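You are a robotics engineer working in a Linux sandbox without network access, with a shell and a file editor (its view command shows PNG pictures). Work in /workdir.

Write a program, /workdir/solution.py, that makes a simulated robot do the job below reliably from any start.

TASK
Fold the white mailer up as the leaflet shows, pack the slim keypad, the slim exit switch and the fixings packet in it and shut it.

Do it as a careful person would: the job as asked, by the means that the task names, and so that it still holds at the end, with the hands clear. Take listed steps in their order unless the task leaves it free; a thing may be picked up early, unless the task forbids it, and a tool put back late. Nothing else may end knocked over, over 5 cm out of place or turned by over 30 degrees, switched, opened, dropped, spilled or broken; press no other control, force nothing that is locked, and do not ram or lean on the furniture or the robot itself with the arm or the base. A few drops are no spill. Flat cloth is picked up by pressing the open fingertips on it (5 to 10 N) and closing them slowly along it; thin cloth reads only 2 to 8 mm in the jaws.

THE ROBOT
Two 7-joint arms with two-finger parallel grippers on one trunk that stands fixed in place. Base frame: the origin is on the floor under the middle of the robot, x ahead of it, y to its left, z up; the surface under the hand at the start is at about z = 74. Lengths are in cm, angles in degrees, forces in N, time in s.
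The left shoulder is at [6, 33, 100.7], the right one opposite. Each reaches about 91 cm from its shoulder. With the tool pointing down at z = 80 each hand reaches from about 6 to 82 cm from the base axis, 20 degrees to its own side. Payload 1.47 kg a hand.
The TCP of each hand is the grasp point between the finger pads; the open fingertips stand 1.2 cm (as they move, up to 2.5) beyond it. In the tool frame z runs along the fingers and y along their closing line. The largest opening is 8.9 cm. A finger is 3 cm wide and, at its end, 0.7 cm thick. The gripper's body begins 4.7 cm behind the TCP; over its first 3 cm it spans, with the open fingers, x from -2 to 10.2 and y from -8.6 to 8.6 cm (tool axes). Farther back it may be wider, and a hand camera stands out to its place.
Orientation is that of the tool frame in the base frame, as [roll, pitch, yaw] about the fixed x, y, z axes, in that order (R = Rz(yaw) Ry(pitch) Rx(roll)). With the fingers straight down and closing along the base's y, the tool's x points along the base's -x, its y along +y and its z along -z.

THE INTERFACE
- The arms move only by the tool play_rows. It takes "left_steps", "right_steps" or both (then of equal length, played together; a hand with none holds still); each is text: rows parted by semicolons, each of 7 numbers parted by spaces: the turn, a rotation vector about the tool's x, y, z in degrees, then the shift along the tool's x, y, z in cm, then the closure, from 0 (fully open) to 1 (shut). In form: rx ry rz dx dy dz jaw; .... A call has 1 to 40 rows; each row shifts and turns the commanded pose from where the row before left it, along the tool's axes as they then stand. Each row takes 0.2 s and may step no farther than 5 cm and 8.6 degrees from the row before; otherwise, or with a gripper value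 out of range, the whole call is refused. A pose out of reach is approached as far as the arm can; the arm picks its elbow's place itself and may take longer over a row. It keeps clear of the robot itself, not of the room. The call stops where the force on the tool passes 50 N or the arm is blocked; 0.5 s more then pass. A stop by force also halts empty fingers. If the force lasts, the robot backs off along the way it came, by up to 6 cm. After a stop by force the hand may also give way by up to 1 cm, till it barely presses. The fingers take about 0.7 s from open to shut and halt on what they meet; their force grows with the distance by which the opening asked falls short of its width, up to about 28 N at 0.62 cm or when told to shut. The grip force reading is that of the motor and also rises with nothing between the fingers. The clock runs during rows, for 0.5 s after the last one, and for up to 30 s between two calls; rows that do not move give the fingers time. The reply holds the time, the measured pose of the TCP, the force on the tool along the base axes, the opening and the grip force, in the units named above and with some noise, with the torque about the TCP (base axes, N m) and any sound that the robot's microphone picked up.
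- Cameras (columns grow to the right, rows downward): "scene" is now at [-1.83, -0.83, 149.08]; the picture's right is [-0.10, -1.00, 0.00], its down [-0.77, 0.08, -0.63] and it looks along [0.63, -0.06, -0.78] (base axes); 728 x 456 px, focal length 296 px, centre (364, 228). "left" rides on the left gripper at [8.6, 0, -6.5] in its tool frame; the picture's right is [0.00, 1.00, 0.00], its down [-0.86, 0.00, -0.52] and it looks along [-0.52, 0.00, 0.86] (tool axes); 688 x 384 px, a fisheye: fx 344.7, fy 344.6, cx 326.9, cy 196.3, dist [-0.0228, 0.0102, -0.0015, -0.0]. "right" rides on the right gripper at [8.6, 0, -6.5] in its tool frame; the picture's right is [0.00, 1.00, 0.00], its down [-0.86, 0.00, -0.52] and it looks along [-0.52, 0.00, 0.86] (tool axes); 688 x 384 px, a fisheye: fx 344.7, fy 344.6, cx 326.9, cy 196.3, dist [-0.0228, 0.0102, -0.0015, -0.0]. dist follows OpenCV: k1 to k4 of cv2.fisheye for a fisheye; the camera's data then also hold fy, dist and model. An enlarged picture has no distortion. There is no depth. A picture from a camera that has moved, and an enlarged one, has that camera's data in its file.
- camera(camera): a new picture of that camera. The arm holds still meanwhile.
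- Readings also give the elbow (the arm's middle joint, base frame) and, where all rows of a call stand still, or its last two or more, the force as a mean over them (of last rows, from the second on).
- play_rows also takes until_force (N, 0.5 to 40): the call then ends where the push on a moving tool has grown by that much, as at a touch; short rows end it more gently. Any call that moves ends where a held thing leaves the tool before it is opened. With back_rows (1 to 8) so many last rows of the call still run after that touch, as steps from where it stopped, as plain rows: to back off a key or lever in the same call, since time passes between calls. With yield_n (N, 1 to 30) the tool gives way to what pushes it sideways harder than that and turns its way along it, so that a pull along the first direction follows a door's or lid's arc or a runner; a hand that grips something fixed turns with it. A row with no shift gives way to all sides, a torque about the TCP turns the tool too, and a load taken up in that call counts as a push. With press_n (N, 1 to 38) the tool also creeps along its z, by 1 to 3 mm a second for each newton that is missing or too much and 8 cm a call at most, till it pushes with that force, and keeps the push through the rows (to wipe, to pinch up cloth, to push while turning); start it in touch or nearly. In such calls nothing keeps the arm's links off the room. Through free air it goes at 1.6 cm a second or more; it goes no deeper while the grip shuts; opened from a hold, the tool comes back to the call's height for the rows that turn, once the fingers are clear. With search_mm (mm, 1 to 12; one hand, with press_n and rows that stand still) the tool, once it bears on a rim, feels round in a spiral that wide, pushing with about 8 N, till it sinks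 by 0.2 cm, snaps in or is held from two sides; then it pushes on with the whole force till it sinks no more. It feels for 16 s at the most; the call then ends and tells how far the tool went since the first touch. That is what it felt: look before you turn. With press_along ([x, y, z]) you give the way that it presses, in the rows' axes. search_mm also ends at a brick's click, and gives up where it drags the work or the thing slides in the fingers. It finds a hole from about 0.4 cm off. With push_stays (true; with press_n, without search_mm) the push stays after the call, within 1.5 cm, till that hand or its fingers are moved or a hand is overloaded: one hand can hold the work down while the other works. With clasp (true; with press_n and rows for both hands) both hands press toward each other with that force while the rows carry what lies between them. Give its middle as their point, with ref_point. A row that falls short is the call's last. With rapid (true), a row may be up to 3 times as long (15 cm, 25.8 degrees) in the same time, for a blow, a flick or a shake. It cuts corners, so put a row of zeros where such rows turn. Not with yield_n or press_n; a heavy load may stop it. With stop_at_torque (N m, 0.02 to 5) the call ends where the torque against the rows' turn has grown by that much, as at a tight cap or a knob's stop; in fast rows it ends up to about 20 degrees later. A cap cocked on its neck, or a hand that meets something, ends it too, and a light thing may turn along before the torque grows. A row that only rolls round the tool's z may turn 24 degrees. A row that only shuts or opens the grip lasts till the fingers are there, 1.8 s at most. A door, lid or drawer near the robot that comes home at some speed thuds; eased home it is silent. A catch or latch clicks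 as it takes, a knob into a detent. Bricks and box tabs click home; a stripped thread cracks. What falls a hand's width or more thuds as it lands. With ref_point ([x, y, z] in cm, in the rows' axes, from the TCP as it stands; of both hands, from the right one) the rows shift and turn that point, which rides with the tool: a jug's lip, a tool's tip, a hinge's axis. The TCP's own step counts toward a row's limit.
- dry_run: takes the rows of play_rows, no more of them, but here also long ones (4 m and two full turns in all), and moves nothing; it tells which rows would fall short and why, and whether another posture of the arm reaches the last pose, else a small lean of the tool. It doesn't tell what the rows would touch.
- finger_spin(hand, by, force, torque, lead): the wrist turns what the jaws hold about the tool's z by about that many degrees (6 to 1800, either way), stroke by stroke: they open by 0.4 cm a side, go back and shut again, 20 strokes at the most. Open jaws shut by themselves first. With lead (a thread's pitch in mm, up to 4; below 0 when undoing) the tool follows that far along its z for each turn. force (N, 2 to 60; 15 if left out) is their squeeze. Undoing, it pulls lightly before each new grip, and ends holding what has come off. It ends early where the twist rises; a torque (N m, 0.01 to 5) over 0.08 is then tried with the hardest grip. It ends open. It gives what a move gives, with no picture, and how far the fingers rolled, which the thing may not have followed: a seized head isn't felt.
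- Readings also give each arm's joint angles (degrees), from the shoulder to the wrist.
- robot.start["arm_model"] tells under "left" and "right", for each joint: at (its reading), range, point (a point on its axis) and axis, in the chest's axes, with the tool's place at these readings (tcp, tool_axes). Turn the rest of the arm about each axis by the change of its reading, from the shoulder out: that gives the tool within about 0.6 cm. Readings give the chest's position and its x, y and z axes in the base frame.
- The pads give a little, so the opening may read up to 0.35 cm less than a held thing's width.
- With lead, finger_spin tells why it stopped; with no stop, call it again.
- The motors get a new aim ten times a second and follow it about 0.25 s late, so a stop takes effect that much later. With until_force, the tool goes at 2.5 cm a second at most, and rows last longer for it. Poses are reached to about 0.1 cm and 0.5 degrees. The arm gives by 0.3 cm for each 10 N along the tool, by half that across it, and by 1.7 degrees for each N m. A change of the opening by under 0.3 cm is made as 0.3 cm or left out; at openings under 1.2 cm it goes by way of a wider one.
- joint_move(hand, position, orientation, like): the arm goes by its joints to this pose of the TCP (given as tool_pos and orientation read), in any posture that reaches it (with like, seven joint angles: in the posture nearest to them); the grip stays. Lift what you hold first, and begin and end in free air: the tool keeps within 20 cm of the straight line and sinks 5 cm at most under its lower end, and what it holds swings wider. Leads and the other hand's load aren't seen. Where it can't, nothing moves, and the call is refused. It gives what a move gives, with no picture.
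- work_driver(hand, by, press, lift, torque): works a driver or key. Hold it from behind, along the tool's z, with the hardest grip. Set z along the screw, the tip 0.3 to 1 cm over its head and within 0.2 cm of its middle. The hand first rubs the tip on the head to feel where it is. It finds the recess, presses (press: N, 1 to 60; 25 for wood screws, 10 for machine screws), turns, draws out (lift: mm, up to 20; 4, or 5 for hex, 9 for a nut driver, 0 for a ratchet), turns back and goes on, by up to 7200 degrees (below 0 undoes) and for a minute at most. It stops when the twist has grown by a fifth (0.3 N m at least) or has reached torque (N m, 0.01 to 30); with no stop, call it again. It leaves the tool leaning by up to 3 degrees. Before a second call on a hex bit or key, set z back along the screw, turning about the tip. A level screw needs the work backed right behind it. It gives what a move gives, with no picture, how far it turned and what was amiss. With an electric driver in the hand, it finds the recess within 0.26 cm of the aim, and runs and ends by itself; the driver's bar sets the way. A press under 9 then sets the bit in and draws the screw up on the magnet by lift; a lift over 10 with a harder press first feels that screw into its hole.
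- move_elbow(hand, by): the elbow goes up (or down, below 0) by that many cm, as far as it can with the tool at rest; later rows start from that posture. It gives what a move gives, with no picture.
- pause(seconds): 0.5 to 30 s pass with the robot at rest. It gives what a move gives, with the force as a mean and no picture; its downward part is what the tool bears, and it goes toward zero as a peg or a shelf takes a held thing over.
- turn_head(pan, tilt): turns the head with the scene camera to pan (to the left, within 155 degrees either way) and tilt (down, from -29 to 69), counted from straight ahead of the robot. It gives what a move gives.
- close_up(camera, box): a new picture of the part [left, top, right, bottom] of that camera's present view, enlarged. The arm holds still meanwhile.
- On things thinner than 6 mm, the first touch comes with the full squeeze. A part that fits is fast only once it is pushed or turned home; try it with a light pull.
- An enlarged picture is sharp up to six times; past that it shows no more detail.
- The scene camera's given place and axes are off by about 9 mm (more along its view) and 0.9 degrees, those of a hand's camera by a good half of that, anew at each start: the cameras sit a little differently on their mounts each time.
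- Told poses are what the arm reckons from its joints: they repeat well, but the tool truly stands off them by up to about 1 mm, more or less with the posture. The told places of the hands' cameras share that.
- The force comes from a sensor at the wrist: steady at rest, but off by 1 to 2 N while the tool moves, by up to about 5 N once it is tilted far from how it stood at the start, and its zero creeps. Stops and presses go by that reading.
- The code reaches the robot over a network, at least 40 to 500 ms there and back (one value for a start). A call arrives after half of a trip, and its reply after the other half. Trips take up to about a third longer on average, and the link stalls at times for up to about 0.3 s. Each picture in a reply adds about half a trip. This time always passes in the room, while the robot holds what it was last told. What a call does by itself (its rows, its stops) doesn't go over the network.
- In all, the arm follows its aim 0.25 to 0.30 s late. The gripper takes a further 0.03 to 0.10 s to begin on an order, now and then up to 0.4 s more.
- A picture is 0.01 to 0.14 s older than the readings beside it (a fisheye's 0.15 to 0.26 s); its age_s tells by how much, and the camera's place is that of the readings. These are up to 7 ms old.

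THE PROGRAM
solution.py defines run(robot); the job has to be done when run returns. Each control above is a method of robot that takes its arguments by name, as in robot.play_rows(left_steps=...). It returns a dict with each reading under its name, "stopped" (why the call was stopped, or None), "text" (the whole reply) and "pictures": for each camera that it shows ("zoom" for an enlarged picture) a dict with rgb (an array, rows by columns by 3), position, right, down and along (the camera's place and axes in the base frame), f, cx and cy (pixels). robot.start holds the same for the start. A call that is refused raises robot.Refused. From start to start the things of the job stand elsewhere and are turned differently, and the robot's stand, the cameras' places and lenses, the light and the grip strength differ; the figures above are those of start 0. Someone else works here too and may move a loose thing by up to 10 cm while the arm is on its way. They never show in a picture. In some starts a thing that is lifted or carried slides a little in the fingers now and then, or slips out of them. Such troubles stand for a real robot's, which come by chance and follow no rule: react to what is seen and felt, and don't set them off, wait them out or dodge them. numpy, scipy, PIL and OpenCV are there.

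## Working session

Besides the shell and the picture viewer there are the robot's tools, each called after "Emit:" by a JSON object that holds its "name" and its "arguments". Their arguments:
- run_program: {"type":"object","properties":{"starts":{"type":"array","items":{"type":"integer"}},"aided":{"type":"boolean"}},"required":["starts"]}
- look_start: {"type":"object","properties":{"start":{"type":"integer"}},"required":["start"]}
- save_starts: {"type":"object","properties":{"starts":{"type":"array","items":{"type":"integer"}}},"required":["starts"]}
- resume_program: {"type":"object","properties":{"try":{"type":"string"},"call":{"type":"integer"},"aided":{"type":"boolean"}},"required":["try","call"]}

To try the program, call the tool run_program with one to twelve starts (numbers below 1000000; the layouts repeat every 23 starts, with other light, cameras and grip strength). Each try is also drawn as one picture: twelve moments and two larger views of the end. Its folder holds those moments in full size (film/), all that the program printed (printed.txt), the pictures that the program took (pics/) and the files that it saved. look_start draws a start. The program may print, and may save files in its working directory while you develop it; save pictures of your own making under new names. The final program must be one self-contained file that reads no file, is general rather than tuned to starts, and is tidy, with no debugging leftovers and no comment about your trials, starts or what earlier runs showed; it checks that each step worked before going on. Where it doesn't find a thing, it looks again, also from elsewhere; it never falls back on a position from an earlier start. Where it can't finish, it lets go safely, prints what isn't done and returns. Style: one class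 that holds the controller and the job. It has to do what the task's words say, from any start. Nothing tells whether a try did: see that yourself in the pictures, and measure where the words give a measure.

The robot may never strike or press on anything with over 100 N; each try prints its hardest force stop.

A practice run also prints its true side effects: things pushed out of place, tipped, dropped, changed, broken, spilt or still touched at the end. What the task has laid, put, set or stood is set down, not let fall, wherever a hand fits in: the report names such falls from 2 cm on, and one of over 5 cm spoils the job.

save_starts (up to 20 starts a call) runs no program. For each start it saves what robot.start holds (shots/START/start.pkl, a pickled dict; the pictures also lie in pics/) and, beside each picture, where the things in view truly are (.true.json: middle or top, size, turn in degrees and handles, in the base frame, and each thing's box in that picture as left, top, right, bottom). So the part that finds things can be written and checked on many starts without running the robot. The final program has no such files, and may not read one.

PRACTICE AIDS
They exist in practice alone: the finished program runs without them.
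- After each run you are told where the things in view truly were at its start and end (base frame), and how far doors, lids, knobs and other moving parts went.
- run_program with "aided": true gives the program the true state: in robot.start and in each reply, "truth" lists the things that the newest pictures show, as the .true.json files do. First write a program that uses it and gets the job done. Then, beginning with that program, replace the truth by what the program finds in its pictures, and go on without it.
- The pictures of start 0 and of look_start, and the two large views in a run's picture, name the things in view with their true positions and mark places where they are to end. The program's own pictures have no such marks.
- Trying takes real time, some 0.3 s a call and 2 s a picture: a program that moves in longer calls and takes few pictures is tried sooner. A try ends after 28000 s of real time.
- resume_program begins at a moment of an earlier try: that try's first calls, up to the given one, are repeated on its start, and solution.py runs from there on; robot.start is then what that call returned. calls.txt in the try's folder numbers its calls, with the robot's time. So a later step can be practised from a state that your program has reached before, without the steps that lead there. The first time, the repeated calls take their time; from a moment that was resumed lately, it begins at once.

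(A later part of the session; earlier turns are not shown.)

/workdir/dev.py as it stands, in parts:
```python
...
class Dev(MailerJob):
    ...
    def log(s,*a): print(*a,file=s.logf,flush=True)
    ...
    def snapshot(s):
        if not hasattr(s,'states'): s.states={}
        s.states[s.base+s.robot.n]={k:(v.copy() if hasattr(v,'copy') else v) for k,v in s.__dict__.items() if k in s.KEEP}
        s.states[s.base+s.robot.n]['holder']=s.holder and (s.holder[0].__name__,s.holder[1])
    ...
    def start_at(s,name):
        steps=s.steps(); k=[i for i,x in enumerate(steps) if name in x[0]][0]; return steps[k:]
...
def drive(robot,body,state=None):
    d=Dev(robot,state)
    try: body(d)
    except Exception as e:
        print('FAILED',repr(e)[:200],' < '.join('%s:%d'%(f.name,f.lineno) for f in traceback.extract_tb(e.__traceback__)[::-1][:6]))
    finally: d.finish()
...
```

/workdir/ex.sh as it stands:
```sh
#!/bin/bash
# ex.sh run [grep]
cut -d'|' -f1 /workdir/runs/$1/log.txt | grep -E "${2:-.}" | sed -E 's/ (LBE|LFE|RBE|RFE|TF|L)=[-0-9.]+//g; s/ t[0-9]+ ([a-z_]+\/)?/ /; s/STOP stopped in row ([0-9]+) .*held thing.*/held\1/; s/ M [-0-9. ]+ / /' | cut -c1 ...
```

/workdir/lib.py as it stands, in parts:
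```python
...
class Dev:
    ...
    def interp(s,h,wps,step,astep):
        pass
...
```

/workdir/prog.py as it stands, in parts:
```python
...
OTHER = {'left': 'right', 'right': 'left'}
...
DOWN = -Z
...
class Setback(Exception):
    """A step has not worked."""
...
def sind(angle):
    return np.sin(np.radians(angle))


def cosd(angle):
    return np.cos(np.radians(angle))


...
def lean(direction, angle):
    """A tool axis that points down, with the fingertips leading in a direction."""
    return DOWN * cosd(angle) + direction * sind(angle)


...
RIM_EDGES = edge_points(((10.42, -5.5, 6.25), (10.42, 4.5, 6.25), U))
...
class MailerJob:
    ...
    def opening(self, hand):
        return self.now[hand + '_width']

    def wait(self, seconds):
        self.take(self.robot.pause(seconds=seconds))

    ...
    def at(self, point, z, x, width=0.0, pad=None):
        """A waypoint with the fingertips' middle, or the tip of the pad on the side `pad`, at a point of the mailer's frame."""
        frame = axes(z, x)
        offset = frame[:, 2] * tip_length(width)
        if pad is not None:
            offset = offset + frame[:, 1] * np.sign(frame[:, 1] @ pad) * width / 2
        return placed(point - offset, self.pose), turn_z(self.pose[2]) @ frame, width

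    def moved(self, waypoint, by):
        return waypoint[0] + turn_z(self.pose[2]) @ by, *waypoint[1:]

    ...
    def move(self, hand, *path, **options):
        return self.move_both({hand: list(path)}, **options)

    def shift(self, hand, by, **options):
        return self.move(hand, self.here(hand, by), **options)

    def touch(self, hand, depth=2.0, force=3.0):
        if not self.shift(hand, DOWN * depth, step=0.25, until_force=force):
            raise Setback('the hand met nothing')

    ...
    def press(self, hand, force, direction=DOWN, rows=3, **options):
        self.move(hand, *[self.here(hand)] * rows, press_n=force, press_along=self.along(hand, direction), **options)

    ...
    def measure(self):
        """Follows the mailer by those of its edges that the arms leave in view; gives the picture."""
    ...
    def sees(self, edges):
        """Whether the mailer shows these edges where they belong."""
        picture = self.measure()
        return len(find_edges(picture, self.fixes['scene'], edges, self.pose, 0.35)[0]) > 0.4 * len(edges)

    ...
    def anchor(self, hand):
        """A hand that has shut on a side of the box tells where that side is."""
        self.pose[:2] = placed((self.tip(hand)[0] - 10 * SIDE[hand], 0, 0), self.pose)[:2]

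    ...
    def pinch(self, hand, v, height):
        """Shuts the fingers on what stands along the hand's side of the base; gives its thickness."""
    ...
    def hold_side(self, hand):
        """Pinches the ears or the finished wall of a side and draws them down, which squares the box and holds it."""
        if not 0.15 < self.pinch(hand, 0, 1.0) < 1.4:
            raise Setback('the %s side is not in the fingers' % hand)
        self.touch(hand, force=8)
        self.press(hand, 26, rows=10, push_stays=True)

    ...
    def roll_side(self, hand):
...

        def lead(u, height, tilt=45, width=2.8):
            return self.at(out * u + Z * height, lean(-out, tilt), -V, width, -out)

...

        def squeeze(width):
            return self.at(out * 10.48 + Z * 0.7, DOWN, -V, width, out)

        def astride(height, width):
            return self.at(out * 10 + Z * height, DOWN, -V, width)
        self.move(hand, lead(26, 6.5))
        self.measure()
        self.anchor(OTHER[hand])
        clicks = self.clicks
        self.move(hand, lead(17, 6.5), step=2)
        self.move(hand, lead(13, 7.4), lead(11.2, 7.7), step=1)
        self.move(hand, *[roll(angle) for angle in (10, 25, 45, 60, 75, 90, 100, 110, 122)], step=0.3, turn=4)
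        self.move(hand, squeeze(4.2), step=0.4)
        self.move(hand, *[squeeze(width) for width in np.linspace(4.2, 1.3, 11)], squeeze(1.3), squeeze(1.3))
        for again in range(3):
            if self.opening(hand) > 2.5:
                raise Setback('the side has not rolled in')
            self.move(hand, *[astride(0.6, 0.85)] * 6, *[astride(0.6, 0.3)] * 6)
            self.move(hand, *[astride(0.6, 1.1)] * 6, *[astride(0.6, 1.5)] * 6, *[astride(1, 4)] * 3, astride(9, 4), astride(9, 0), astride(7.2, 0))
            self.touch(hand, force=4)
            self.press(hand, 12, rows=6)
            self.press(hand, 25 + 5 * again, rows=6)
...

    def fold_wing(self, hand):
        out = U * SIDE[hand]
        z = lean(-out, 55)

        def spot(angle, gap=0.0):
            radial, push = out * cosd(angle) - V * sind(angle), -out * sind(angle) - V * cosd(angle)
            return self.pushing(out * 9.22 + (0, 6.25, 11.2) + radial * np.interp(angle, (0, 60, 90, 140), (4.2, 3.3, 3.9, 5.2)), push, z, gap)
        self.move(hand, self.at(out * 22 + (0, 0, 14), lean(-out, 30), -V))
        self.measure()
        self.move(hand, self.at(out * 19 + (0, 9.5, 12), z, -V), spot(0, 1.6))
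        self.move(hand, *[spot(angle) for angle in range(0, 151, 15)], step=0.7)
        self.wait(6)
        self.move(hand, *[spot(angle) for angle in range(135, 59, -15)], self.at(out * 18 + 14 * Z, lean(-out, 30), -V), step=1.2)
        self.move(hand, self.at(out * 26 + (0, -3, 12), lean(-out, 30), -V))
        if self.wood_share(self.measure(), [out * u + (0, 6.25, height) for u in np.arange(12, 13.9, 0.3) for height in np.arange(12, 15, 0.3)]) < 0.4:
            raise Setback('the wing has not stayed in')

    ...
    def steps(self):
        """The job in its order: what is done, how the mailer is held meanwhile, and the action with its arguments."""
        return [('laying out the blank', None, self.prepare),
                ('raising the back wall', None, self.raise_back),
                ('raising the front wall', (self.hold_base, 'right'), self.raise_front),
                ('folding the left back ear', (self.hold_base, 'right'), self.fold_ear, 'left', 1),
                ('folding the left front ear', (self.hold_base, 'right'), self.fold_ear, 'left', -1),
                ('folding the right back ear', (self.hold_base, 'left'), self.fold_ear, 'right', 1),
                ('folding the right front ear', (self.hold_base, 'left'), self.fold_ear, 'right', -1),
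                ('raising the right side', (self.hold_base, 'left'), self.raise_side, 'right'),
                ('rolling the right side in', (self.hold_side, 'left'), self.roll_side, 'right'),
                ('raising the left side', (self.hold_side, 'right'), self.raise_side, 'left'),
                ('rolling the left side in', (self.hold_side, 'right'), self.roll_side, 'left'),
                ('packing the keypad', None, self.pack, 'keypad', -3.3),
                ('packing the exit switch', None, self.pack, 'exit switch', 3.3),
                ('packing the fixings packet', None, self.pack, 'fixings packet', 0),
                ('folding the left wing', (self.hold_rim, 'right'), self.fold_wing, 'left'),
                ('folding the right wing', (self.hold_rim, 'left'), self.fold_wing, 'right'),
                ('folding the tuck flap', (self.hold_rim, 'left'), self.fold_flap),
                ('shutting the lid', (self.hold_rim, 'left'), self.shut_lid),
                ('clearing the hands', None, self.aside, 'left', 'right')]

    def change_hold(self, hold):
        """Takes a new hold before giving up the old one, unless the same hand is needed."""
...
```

View /workdir/pics/s.png

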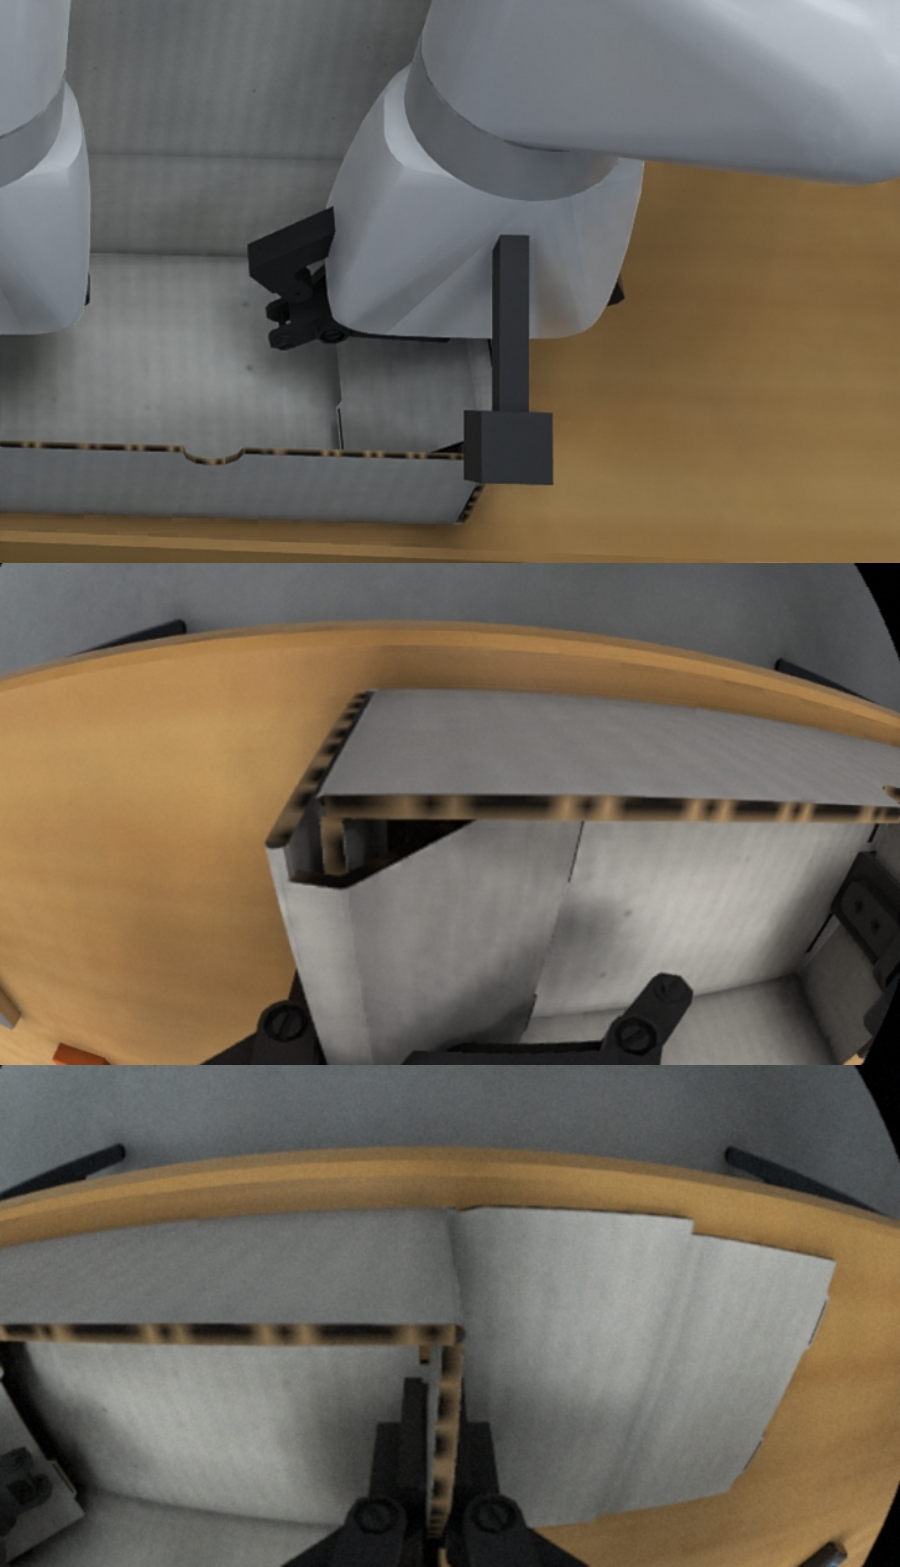

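```bash
cd /workdir; python3 - <<'E'
s=open('prog.py').read()
s=s.replace("self.pinch(hand, 0, 1.0) < 1.4","self.pinch(hand, 0, 1.35) < 1.4")
a=s.index("        def lead(u, height, tilt=45, width=2.8):"); b=s.index("        def squeeze(width):")
s=s[:a]+'''        def lead(u, height, tilt=45):
            return self.at(out * u + Z * height, lean(-out, tilt), -V)

        def roll(angle):
            return lead(10.32 - 1.55 * sind(angle), 6.3 + 1.55 * cosd(angle), np.interp(angle, (45, 100), (45, 0)))

'''+s[b:]
s=s.replace('''        def astride(height, width):
            return self.at(out * 10 + Z * height, DOWN, -V, width)
        self.move(hand, lead(26, 6.5))''','''        def astride(height, width, u=10):
            return self.at(out * u + Z * height, DOWN, -V, width)
        self.move(hand, lead(26, 6.5))''')
s=s.replace('''        self.move(hand, *[roll(angle) for angle in (10, 25, 45, 60, 75, 90, 100, 110, 122)], step=0.3, turn=4)
        self.move(hand, squeeze(4.2), step=0.4)
''','''        self.move(hand, *[roll(angle) for angle in (10, 25, 45, 60, 75, 90, 100)], step=0.4, turn=4)
        self.wait(8)
        self.move(hand, astride(7.6, 0, 8.8), *[astride(7.6, width, 8.8 + width / 10) for width in range(1, 7)], astride(7.6, 6, 9.4), step=0.5)
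        self.move(hand, astride(5, 6, 9.4), self.moved(squeeze(4.2), 3 * Z), step=0.4)
        self.move(hand, squeeze(4.2), step=0.4)
''')
open('prog.py','w').write(s)
E
cat > solution.py <<'E'
import sys; sys.path.insert(0,"/workdir")
from dev import *
def body(d):
    d.exact=1
    for st in d.start_at('rolling the right')[:3]:
        d.snapshot(); d.log('STEP',st[0],'@',d.base+d.robot.n)
        d.change_hold(st[1]); st[2](*st[3:])
def run(robot):
    drive(robot,body,('043_start1',243))
E
```

```text
(no output)
```

Emit:
{"name": "resume_program", "arguments": {"try": "043_start1", "call": 242, "aided": true}}

```text
start 1: the program ran to its end; ended at 793 s after 65 calls; force stops 0; side effects: mb box right side is still touched; mb box right inner is still touched; picture: runs/049_start1/film.png
truly, at the start (base frame, cm): white mailer middle [56.2, 0.9, 74.1], turned 73.0 degrees; slim keypad middle [65.9, 33.1, 74.8], turned 62.0 degrees; white mailer inside top [55.8, 1.1, 74.3], turned 73.0 degrees; slim exit switch middle [47.2, -31.7, 74.8], turned 60.0 degrees; fixings packet middle [57.9, -36.9, 74.8], turned -20.0 degrees; white mailer back wall middle [47.4, 3.6, 74.1], turned to -0.0 degrees (shut 90.0, open 0.0); white mailer right lid wing middle [41.9, 17.2, 74.1], turned to 0.0 degrees (shut 90.0, open 0.0); white mailer lid middle [38.7, 6.2, 74.1], turned to -0.0 degrees (shut 90.0, open 0.0); white mailer right back ear middle [51.2, 15.7, 74.1], turned to 0.0 degrees (shut 90.0, open 0.0); white mailer tuck flap middle [30.4, 8.7, 74.1], turned to -0.0 degrees (shut 90.0, open 0.0); white mailer right outer wall middle [60.1, 13.8, 74.1], turned to 0.0 degrees (shut 90.0, open 0.0); white mailer right wall top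 middle [61.0, 17.0, 74.1], turned to 0.0 degrees (shut 90.0, open 0.0); white mailer left lid wing middle [35.3, -4.8, 74.1], turned to 0.0 degrees (shut 90.0, open 0.0); white mailer left inner wall middle [50.4, -18.3, 74.1], turned to 0.0 degrees (shut 90.0, open 0.0); white mailer left back ear middle [43.9, -8.7, 74.1], turned to 0.0 degrees (shut 90.0, open 0.0); white mailer right inner wall middle [62.0, 20.2, 74.1], turned to 0.0 degrees (shut 90.0, open 0.0)
truly, at the end (base frame, cm): white mailer middle [44.4, -8.4, 74.2], turned -89.0 degrees; slim keypad middle [65.9, 33.1, 74.8], turned 62.0 degrees; white mailer inside top [44.8, -8.4, 74.3], turned -89.0 degrees; slim exit switch middle [53.4, -46.9, 74.8], turned 90.0 degrees; fixings packet middle [63.5, -40.2, 74.8], turned 90.0 degrees; white mailer right outer wall middle [44.6, -18.8, 77.2], turned to 89.9 degrees (shut 90.0, open 0.0); white mailer right inner wall middle [44.6, -18.1, 77.2], turned to 87.3 degrees (shut 90.0, open 0.0); white mailer right wall top middle [44.6, -18.4, 80.2], turned to 93.2 degrees (shut 90.0, open 0.0); white mailer right front ear middle [41.2, -18.5, 77.1], turned to 89.6 degrees (shut 90.0, open 0.0); white mailer right back ear middle [48.0, -18.4, 77.1], turned to 89.6 degrees (shut 90.0, open 0.0); white mailer right lid wing middle [50.9, -19.8, 86.4], turned to 0.1 degrees (shut 90.0, open 0.0); white mailer front wall middle [38.2, -8.6, 77.2], turned to 89.9 degrees (shut 90.0, open 0.0); white mailer back wall middle [50.6, -8.3, 77.2], turned to 88.9 degrees (shut 90.0, open 0.0); white mailer left lid wing middle [50.4, 3.2, 86.4], turned to 0.0 degrees (shut 90.0, open 0.0); white mailer lid middle [50.6, -8.3, 86.2], turned to 0.8 degrees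 (shut 90.0, open 0.0); white mailer left wall top middle [44.1, 1.6, 80.2], turned to 92.9 degrees (shut 90.0, open 0.0)
truly, parts that move: white mailer back wall turns from 90 (shut) to 0 (open) degrees: -0 at the start, -0 to 88.9 on the way, 88.9 at the end; white mailer right lid wing turns from 90 (shut) to 0 (open) degrees: 0 at the start, 0 to 0.1 on the way, 0.1 at the end; white mailer lid turns from 90 (shut) to 0 (open) degrees: -0 at the start, -0 to 1 on the way, 0.8 at the end; white mailer right back ear turns from 90 (shut) to 0 (open) degrees: 0 at the start, 0 to 90 on the way, 89.6 at the end; white mailer tuck flap turns from 90 (shut) to 0 (open) degrees: -0 at the start, -1.6 to -0 on the way, -1.6 at the end; white mailer right outer wall turns from 90 (shut) to 0 (open) degrees: 0 at the start, 0 to 90.4 on the way, 89.9 at the end; white mailer right wall top turns from 90 (shut) to 0 (open) degrees: 0 at the start, 0 to 98.6 on the way, 93.2 at the end; white mailer left lid wing turns from 90 (shut) to 0 (open) degrees: 0 at the start, 0 to 0 on the way, 0 at the end
```

```bash
cd /workdir; ./ex.sh 049_start1 'roll_side|press|wait|STEP'
```

```text
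STEP rolling the right side in @ 243
250 press:417 L[-9.9 0.0 0.3] F[-7.0 -4.2 24.8] w0.32 g25 BW=87.1 FW=89.9 RIW=10.4 RWT=10.0 
251 roll_side:894 R[26.0 -0.4 6.5] F[0.4 1.2 -0.6] w0.00 g23 BW=87.2 FW=89.9 RIW=10.4 RWT=10.0 
   SEE roll_side:895 measure  err u 0.16 v -0.18 yaw 0.1
   SEE roll_side:896 anchor  err u 0.08 v -0.18 yaw 0.1
253 roll_side:898 R[17.1 -0.2 6.5] F[0.4 1.3 -0.3] w0.00 g22 RIW=10.4 ROW=44.1 RWT=10.0 
254 roll_side:899 R[11.2 -0.2 7.7] F[1.2 0.8 -0.4] w0.00 g23 RIW=10.4 ROW=83.0 RWT=10.6 
255 roll_side:900 R[8.8 -0.0 6.3] F[0.4 0.1 6.6] w0.00 g22 RIW=16.2 ROW=90.4 RWT=82.6 
256 wait:339 L[-9.9 -0.0 0.3] F[-6.6 -4.2 25.9] w0.32 g25 R[8.8 -0.0 6.3] F[0.5 0.3 5.7] w0.00 g22 RIW=15.5 ROW=90.4 RWT=84.5 
257 roll_side:902 R[9.6 -0.2 7.4] F[0.4 1.5 0.8] w6.04 g0 RIW=13.5 ROW=88.2 RWT=68.2 
258 roll_side:903 R[8.6 -0.2 3.7] F[3.3 -1.0 4.5] w4.23 g2 RIW=28.8 ROW=88.5 RWT=98.6 
259 roll_side:904 R[8.5 -0.2 0.7] F[2.6 1.0 3.1] w4.28 g3 FW=90.0 RIW=47.1 ROW=89.3 RWT=98.4 
260 roll_side:905 R[9.6 -0.1 0.7] F[1.3 1.8 2.7] w1.77 g12 FW=90.0 RIW=98.2 ROW=89.3 RWT=73.8 
261 roll_side:909 R[10.1 -0.2 0.7] F[3.5 1.5 3.1] w0.92 g16 RIW=109.5 ROW=90.0 RWT=70.6 
262 roll_side:910 R[9.9 -0.2 7.1] F[0.5 1.1 -0.2] w0.00 g22 RIW=101.0 ROW=89.6 RWT=78.2 
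263 touch:410 R[9.8 -0.3 6.5] F[0.2 0.9 0.0] w0.00 g23 RIW=98.1 ROW=89.6 RWT=81.1 heard: click, click 
264 press:417 R[9.7 -0.3 6.4] F[0.6 -4.3 13.1] w0.00 g22 RIW=95.1 ROW=90.4 RWT=84.2 
265 press:417 R[9.7 -0.3 6.3] F[4.1 -8.1 25.1] w0.00 g22 RIW=86.4 ROW=90.4 RWT=94.0 
266 roll_side:914 R[9.9 -0.3 8.2] F[0.4 1.0 0.0] w0.00 g23 RIW=86.5 ROW=89.5 RWT=92.8 
267 roll_side:918 R[23.9 -0.2 14.1] F[0.2 1.0 0.1] w3.96 g0 BW=87.2 FW=90.0 RWT=92.8 
   SEE roll_side/sees:538 measure  err u 0.17 v -0.09 yaw 0.1
STEP raising the left side @ 268
273 press:417 R[10.0 -0.1 1.3] F[4.2 -8.0 25.3] w0.92 g28 RIW=87.7 ROW=90.0 RWT=92.8 
278 press:417 L[-18.6 -0.1 0.2] F[-7.3 -0.4 2.9] w8.87 g1 RIW=87.7 ROW=90.0 RWT=92.8 
281 wait:339 L[-16.5 -0.1 4.8] F[-4.5 -0.1 3.2] w8.93 g1 R[10.0 -0.1 1.2] F[3.8 -5.6 25.2] w0.92 g28 LIW=33.7 LWT=15.2 RIW=87.7 ROW=90.0 RWT=92.8 
286 wait:339 L[-7.2 -0.2 12.9] F[-0.7 0.7 1.2] w8.87 g0 R[10.0 -0.0 1.1] F[2.6 -4.0 23.4] w0.92 g28 LIW=24.1 LOW=81.9 LWT=9.9 RIW=87.6 ROW=90.0 RWT=92.9 
STEP rolling the left side in @ 289
290 roll_side:894 L[-26.0 -0.2 6.5] F[0.2 0.6 0.2] w0.00 g23 BW=87.5 FW=89.9 LIW=16.2 LWT=4.1 RIW=87.6 ROW=90.0 RWT=92.9 
   SEE roll_side:895 measure  err u 0.10 v -0.17 yaw -0.1
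   SEE roll_side:896 anchor  err u 0.12 v -0.17 yaw -0.1
292 roll_side:898 L[-16.9 -0.1 6.5] F[0.0 0.5 -0.1] w0.00 g23 LIW=16.2 LOW=45.4 LWT=4.1 RIW=87.5 ROW=90.0 RWT=93.0 
293 roll_side:899 L[-11.1 -0.2 7.7] F[-0.7 0.5 0.4] w0.00 g23 LIW=16.2 LOW=84.0 LWT=4.5 RIW=87.5 ROW=90.0 RWT=93.0 
294 roll_side:900 L[-8.5 -0.0 6.5] F[-1.0 1.0 6.1] w0.00 g23 LIW=25.3 LOW=90.4 LWT=72.1 RIW=87.5 ROW=90.0 RWT=93.0 
295 wait:339 L[-8.5 -0.1 6.4] F[0.0 1.6 5.4] w0.00 g22 R[10.1 -0.0 1.1] F[3.0 -4.5 25.0] w0.92 g28 LIW=25.3 LOW=90.4 LWT=73.3 RIW=87.5 ROW=90.0 RWT=93.0 
296 roll_side:902 L[-9.4 -0.2 7.3] F[0.5 1.2 1.3] w6.04 g0 LIW=22.2 LOW=88.9 LWT=61.5 RIW=87.5 ROW=90.0 RWT=93.0 
297 roll_side:903 L[-8.3 -0.3 3.7] F[0.2 0.4 1.9] w4.20 g0 LIW=28.5 LOW=90.0 LWT=98.1 RIW=87.5 ROW=90.0 RWT=93.0 
298 roll_side:904 L[-8.3 -0.2 0.7] F[-1.6 0.7 3.7] w4.28 g3 FW=89.9 LIW=46.0 LOW=90.3 LWT=99.3 RIW=87.4 ROW=90.0 RWT=93.1 
299 roll_side:905 L[-9.6 -0.2 0.6] F[-0.7 1.1 1.3] w1.68 g12 LIW=99.7 LOW=89.3 LWT=73.0 RIW=87.4 ROW=90.0 RWT=93.1 
300 roll_side:909 L[-10.0 -0.1 0.6] F[-2.3 0.8 2.4] w0.92 g17 LIW=109.4 LOW=90.0 LWT=70.7 RIW=87.4 ROW=90.0 RWT=93.1 
301 roll_side:910 L[-9.8 -0.1 7.2] F[0.7 0.3 0.3] w0.00 g23 LIW=101.4 LOW=89.7 LWT=77.8 RIW=87.4 ROW=89.9 RWT=93.1 
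302 touch:410 L[-9.7 -0.1 6.5] F[0.4 0.4 0.9] w0.00 g22 LIW=98.4 LOW=89.6 LWT=80.8 RIW=87.3 ROW=89.9 RWT=93.2 heard: click, click 
303 press:417 L[-9.6 -0.2 6.4] F[-1.8 -3.0 10.8] w0.00 g23 LIW=96.9 LOW=90.4 LWT=82.3 RIW=87.3 ROW=89.9 RWT=93.2 
304 press:417 L[-9.5 -0.2 6.3] F[-6.0 -6.4 25.6] w0.00 g23 LIW=86.4 LOW=90.4 LWT=94.0 RIW=87.3 ROW=89.8 RWT=93.2 
305 roll_side:914 L[-9.7 -0.2 8.1] F[0.4 -0.2 0.1] w0.00 g23 LIW=86.5 LOW=89.6 LWT=92.9 RIW=87.3 ROW=89.9 RWT=93.2 
306 roll_side:918 L[-24.0 -0.2 14.0] F[0.7 0.3 0.2] w4.00 g0 BW=88.9 FW=89.9 LWT=92.9 RIW=87.3 ROW=89.9 RWT=93.2 
   SEE roll_side/sees:538 measure  err u 0.09 v -0.17 yaw -0.2
```

```bash
cd /workdir; python3 - <<'E'
s=open('prog.py').read()
a=s.index("        def squeeze(width):"); b=s.index("    def fold_wing(self, hand):")
s=s[:a]+'''        def astride(height, width, u=10):
            return self.at(out * u + Z * height, DOWN, -V, width)

        def squeeze(width, height=1.1):
            return astride(height, width, 10.48 - width / 2)
        self.move(hand, lead(26, 6.5))
        self.measure()
        self.anchor(OTHER[hand])
        clicks = self.clicks
        self.move(hand, lead(17, 6.5), step=2)
        self.move(hand, lead(13, 7.4), lead(11.2, 7.7), step=1)
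        self.move(hand, *[roll(angle) for angle in (10, 25, 45, 60, 75, 90, 100)], step=0.4, turn=4)
        self.press(hand, 11, rows=5)
        self.wait(12)
        self.move(hand, astride(7.4, 0, 8.8), *[astride(7.4, width, 8.8 + width / 10) for width in range(1, 7)], step=0.5)
        self.move(hand, astride(5, 6, 9.4), squeeze(4.2, 3.7), squeeze(4.2), step=0.4)
        self.move(hand, *[squeeze(width) for width in np.linspace(4.2, 1.3, 11)], squeeze(1.3), squeeze(1.3))
        for again in range(3):
            if self.opening(hand) > 2.5:
                raise Setback('the side has not rolled in')
            self.move(hand, *[astride(1.1, 0.85)] * 6)
            self.press(hand, 32, rows=10)
            self.move(hand, *[astride(0.6, 1.1)] * 6, *[astride(0.6, 1.5)] * 6, *[astride(1, 4)] * 3, astride(9, 4), astride(9, 0), astride(7.2, 0))
            self.touch(hand, force=4)
            self.press(hand, 12, rows=6)
            self.press(hand, 25 + 5 * again, rows=6)
            self.shift(hand, 3 * Z)
            if self.clicks > clicks or again == 2:
                break
            self.pinch(hand, 0, 1.1)
        self.move(hand, self.at(out * 24 + 14 * Z, DOWN, -V, 4))
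        rim = RIM_EDGES[RIM_EDGES[:, 0] @ out > 0]
        if not self.sees(rim):
            raise Setback('the rolled side has sprung open')
        self.edges = np.r_[self.edges, rim]

'''+s[b:]
open('prog.py','w').write(s)
E
```

```text
(no output)
```

Emit:
{"name": "resume_program", "arguments": {"try": "043_start1", "call": 242, "aided": true}}

```text
start 1: the program ran to its end; ended at 804 s after 67 calls; force stops 0; side effects: mb box right side is still touched; mb box right inner is still touched; picture: runs/050_start1/film.png
truly, at the start (base frame, cm): white mailer middle [56.2, 0.9, 74.1], turned 73.0 degrees; slim keypad middle [65.9, 33.1, 74.8], turned 62.0 degrees; white mailer inside top [55.8, 1.1, 74.3], turned 73.0 degrees; slim exit switch middle [47.2, -31.7, 74.8], turned 60.0 degrees; fixings packet middle [57.9, -36.9, 74.8], turned -20.0 degrees; white mailer back wall middle [47.4, 3.6, 74.1], turned to -0.0 degrees (shut 90.0, open 0.0); white mailer right lid wing middle [41.9, 17.2, 74.1], turned to 0.0 degrees (shut 90.0, open 0.0); white mailer lid middle [38.7, 6.2, 74.1], turned to -0.0 degrees (shut 90.0, open 0.0); white mailer right back ear middle [51.2, 15.7, 74.1], turned to 0.0 degrees (shut 90.0, open 0.0); white mailer tuck flap middle [30.4, 8.7, 74.1], turned to -0.0 degrees (shut 90.0, open 0.0); white mailer right outer wall middle [60.1, 13.8, 74.1], turned to 0.0 degrees (shut 90.0, open 0.0); white mailer right wall top middle [61.0, 17.0, 74.1], turned to 0.0 degrees (shut 90.0, open 0.0); white mailer left lid wing middle [35.3, -4.8, 74.1], turned to 0.0 degrees (shut 90.0, open 0.0); white mailer left inner wall middle [50.4, -18.3, 74.1], turned to 0.0 degrees (shut 90.0, open 0.0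); white mailer left back ear middle [43.9, -8.7, 74.1], turned to 0.0 degrees (shut 90.0, open 0.0); white mailer right inner wall middle [62.0, 20.2, 74.1], turned to 0.0 degrees (shut 90.0, open 0.0)
truly, at the end (base frame, cm): white mailer middle [44.3, -8.4, 74.2], turned -89.0 degrees; slim keypad middle [65.9, 33.1, 74.8], turned 62.0 degrees; white mailer inside top [44.7, -8.4, 74.3], turned -89.0 degrees; slim exit switch middle [53.4, -46.9, 74.8], turned 90.0 degrees; fixings packet middle [63.5, -40.2, 74.8], turned 90.0 degrees; white mailer right outer wall middle [44.5, -18.8, 77.2], turned to 90.0 degrees (shut 90.0, open 0.0); white mailer right inner wall middle [44.5, -18.1, 77.2], turned to 86.9 degrees (shut 90.0, open 0.0); white mailer right wall top middle [44.5, -18.4, 80.2], turned to 93.6 degrees (shut 90.0, open 0.0); white mailer right back ear middle [48.0, -18.3, 77.1], turned to 89.6 degrees (shut 90.0, open 0.0); white mailer right front ear middle [41.1, -18.5, 77.1], turned to 89.6 degrees (shut 90.0, open 0.0); white mailer right lid wing middle [50.8, -19.7, 86.4], turned to 0.1 degrees (shut 90.0, open 0.0); white mailer back wall middle [50.5, -8.3, 77.2], turned to 89.1 degrees (shut 90.0, open 0.0); white mailer front wall middle [38.1, -8.6, 77.2], turned to 89.9 degrees (shut 90.0, open 0.0); white mailer left lid wing middle [50.3, 3.2, 86.4], turned to 0.0 degrees (shut 90.0, open 0.0); white mailer lid middle [50.5, -8.3, 86.2], turned to 0.8 degrees (shut 90.0, open 0.0); white mailer left wall top middle [44.0, 1.6, 80.2], turned to 92.9 degrees (shut 90.0, open 0.0)
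truly, parts that move: white mailer back wall turns from 90 (shut) to 0 (open) degrees: -0 at the start, -0 to 89.1 on the way, 89.1 at the end; white mailer right lid wing turns from 90 (shut) to 0 (open) degrees: 0 at the start, 0 to 0.1 on the way, 0.1 at the end; white mailer lid turns from 90 (shut) to 0 (open) degrees: -0 at the start, -0 to 1 on the way, 0.8 at the end; white mailer right back ear turns from 90 (shut) to 0 (open) degrees: 0 at the start, 0 to 90.1 on the way, 89.6 at the end; white mailer tuck flap turns from 90 (shut) to 0 (open) degrees: -0 at the start, -1.6 to -0 on the way, -1.6 at the end; white mailer right outer wall turns from 90 (shut) to 0 (open) degrees: 0 at the start, 0 to 90.4 on the way, 90 at the end; white mailer right wall top turns from 90 (shut) to 0 (open) degrees: 0 at the start, 0 to 99.3 on the way, 93.6 at the end; white mailer left lid wing turns from 90 (shut) to 0 (open) degrees: 0 at the start, 0 to 0 on the way, 0 at the end
```

```bash
cd /workdir; ./ex.sh 050_start1 'roll_side|STEP' | sed -E 's/ L\[[^]]*\] F\[[^]]*\] w[0-9.]+ g[0-9]+ R\[/ LR[/'
```

```text
STEP rolling the right side in @ 243
251 roll_side:894 R[26.0 -0.2 6.5] F[0.3 1.2 -0.3] w0.00 g23 BW=87.3 FW=90.0 RIW=10.4 RWT=10.0 
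   SEE roll_side:895 measure  err u 0.20 v -0.09 yaw 0.1
   SEE roll_side:896 anchor  err u 0.12 v -0.09 yaw 0.1
253 roll_side:898 R[17.1 -0.1 6.4] F[0.6 1.3 -0.3] w0.00 g23 RIW=10.4 ROW=43.9 RWT=10.0 
254 roll_side:899 R[11.4 0.0 7.8] F[1.4 1.7 0.4] w0.00 g23 RIW=10.4 ROW=82.2 RWT=10.5 
255 roll_side:900 R[8.8 -0.1 6.3] F[-0.1 0.3 6.6] w0.00 g23 RIW=15.8 ROW=90.4 RWT=84.5 
256 press:417 R[8.7 -0.1 5.9] F[1.2 -0.0 9.6] w0.00 g23 RIW=15.8 ROW=90.4 RWT=99.2 
257 wait:339 LR[8.6 -0.1 5.9] F[1.1 -0.0 9.4] w0.00 g23 RIW=15.8 ROW=90.4 RWT=99.3 
258 roll_side:903 R[9.6 -0.2 7.0] F[0.5 0.8 0.7] w6.04 g0 RIW=13.0 ROW=82.0 RWT=79.2 
259 roll_side:904 R[8.5 -0.2 1.2] F[1.4 0.8 3.2] w4.05 g2 FW=90.0 RIW=47.9 ROW=90.4 RWT=99.2 
260 roll_side:905 R[9.6 -0.2 1.1] F[-0.4 0.2 2.9] w1.80 g14 RIW=94.9 ROW=89.2 RWT=75.9 
261 roll_side:909 R[10.1 -0.2 1.1] F[0.2 0.1 2.8] w0.95 g12 RIW=108.6 ROW=90.0 RWT=71.6 
262 press:417 R[10.1 -0.0 0.3] F[6.1 -1.9 10.0] w1.04 g6 FW=90.0 RIW=99.4 ROW=90.0 RWT=81.0 heard: click, click held10
263 roll_side:911 R[9.8 -0.2 6.9] F[0.4 1.0 0.3] w0.00 g20 RIW=98.2 ROW=89.6 RWT=81.1 
264 touch:410 R[9.8 -0.3 6.5] F[0.3 0.7 0.4] w0.00 g20 RIW=98.1 ROW=89.6 RWT=81.2 
265 press:417 R[9.7 -0.2 6.4] F[1.2 -3.9 12.5] w0.00 g21 RIW=96.9 ROW=90.4 RWT=82.4 
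266 press:417 R[9.7 -0.2 6.3] F[4.1 -8.4 25.4] w0.00 g22 RIW=86.4 ROW=90.4 RWT=94.0 
267 roll_side:915 R[9.8 -0.2 8.2] F[0.2 1.1 -0.2] w0.00 g19 RIW=86.1 ROW=89.5 RWT=93.2 
268 roll_side:919 R[24.1 -0.1 14.0] F[0.2 1.0 0.1] w4.00 g0 BW=87.3 FW=90.0 RWT=93.2 
   SEE roll_side/sees:538 measure  err u 0.19 v -0.11 yaw 0.1
STEP raising the left side @ 269
STEP rolling the left side in @ 290
291 roll_side:894 L[-26.0 -0.2 6.5] F[0.2 0.4 0.2] w0.00 g19 BW=87.6 FW=90.0 LIW=14.2 LWT=6.6 RIW=87.2 ROW=90.0 RWT=93.3 
   SEE roll_side:895 measure  err u 0.02 v -0.12 yaw 0.0
   SEE roll_side:896 anchor  err u 0.02 v -0.12 yaw 0.0
293 roll_side:898 L[-17.0 -0.1 6.5] F[-0.1 0.6 0.3] w0.00 g23 LIW=14.2 LOW=44.9 LWT=6.6 RIW=87.2 ROW=90.0 RWT=93.3 
294 roll_side:899 L[-11.2 -0.2 7.7] F[-0.6 0.0 -0.2] w0.00 g22 LIW=14.2 LOW=83.5 LWT=7.1 RIW=87.2 ROW=90.0 RWT=93.3 
295 roll_side:900 L[-8.6 -0.0 6.4] F[0.1 1.4 6.2] w0.00 g23 LIW=22.0 LOW=90.3 LWT=75.9 RIW=87.1 ROW=90.0 RWT=93.3 
296 press:417 L[-8.5 -0.1 5.9] F[0.2 1.3 6.5] w0.00 g23 LIW=22.0 LOW=90.4 LWT=96.0 RIW=87.1 ROW=90.0 RWT=93.3 
297 wait:339 LR[10.1 0.0 1.2] F[4.4 -3.2 24.3] w0.92 g28 LIW=21.0 LOW=90.4 LWT=98.7 RIW=87.1 ROW=90.0 RWT=93.4 
298 roll_side:903 L[-9.5 -0.2 7.1] F[0.9 -0.0 1.1] w6.04 g0 LIW=17.5 LOW=77.6 LWT=78.5 RIW=87.1 ROW=90.0 RWT=93.4 
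299 roll_side:904 L[-8.3 -0.2 1.1] F[0.6 0.9 1.3] w4.28 g1 FW=89.9 LIW=47.3 LOW=89.3 LWT=98.2 RIW=87.1 ROW=90.0 RWT=93.4 
300 roll_side:905 L[-9.6 -0.2 1.1] F[0.6 1.4 1.3] w1.72 g12 LIW=96.8 LOW=89.2 LWT=74.6 RIW=86.9 ROW=90.0 RWT=93.5 
301 roll_side:909 L[-10.0 -0.2 1.1] F[-2.0 -0.0 1.5] w0.92 g15 LIW=109.2 LOW=90.3 LWT=70.9 RIW=86.9 ROW=90.0 RWT=93.6 
302 press:417 L[-10.0 -0.1 0.3] F[-7.6 -2.6 8.8] w1.00 g6 LIW=99.4 LOW=90.1 LWT=81.0 RIW=86.9 ROW=90.0 RWT=93.6 heard: click, click held10
303 roll_side:911 L[-9.6 -0.2 7.0] F[0.7 0.2 0.4] w0.00 g23 LIW=98.1 LOW=89.6 LWT=81.1 RIW=86.9 ROW=90.0 RWT=93.6 
304 touch:410 L[-9.6 -0.3 6.5] F[0.2 0.7 1.3] w0.00 g23 LIW=98.1 LOW=89.6 LWT=81.2 RIW=86.9 ROW=90.0 RWT=93.6 
305 press:417 L[-9.5 -0.3 6.4] F[-1.7 -2.6 11.2] w0.00 g22 LIW=93.7 LOW=90.4 LWT=85.6 RIW=86.9 ROW=90.0 RWT=93.6 
306 press:417 L[-9.4 -0.3 6.3] F[-7.2 -5.9 24.0] w0.00 g22 LIW=86.3 LOW=90.5 LWT=94.1 RIW=86.9 ROW=90.0 RWT=93.6 
307 roll_side:915 L[-9.6 -0.3 8.2] F[0.5 0.4 0.2] w0.00 g22 LIW=86.4 LOW=89.6 LWT=92.9 RIW=86.9 ROW=90.0 RWT=93.6 
308 roll_side:919 L[-23.9 -0.2 13.9] F[0.9 0.5 0.4] w4.00 g0 BW=89.1 FW=89.9 LWT=92.9 RIW=86.9 ROW=90.0 RWT=93.6 
   SEE roll_side/sees:538 measure  err u 0.07 v -0.14 yaw 0.0
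```

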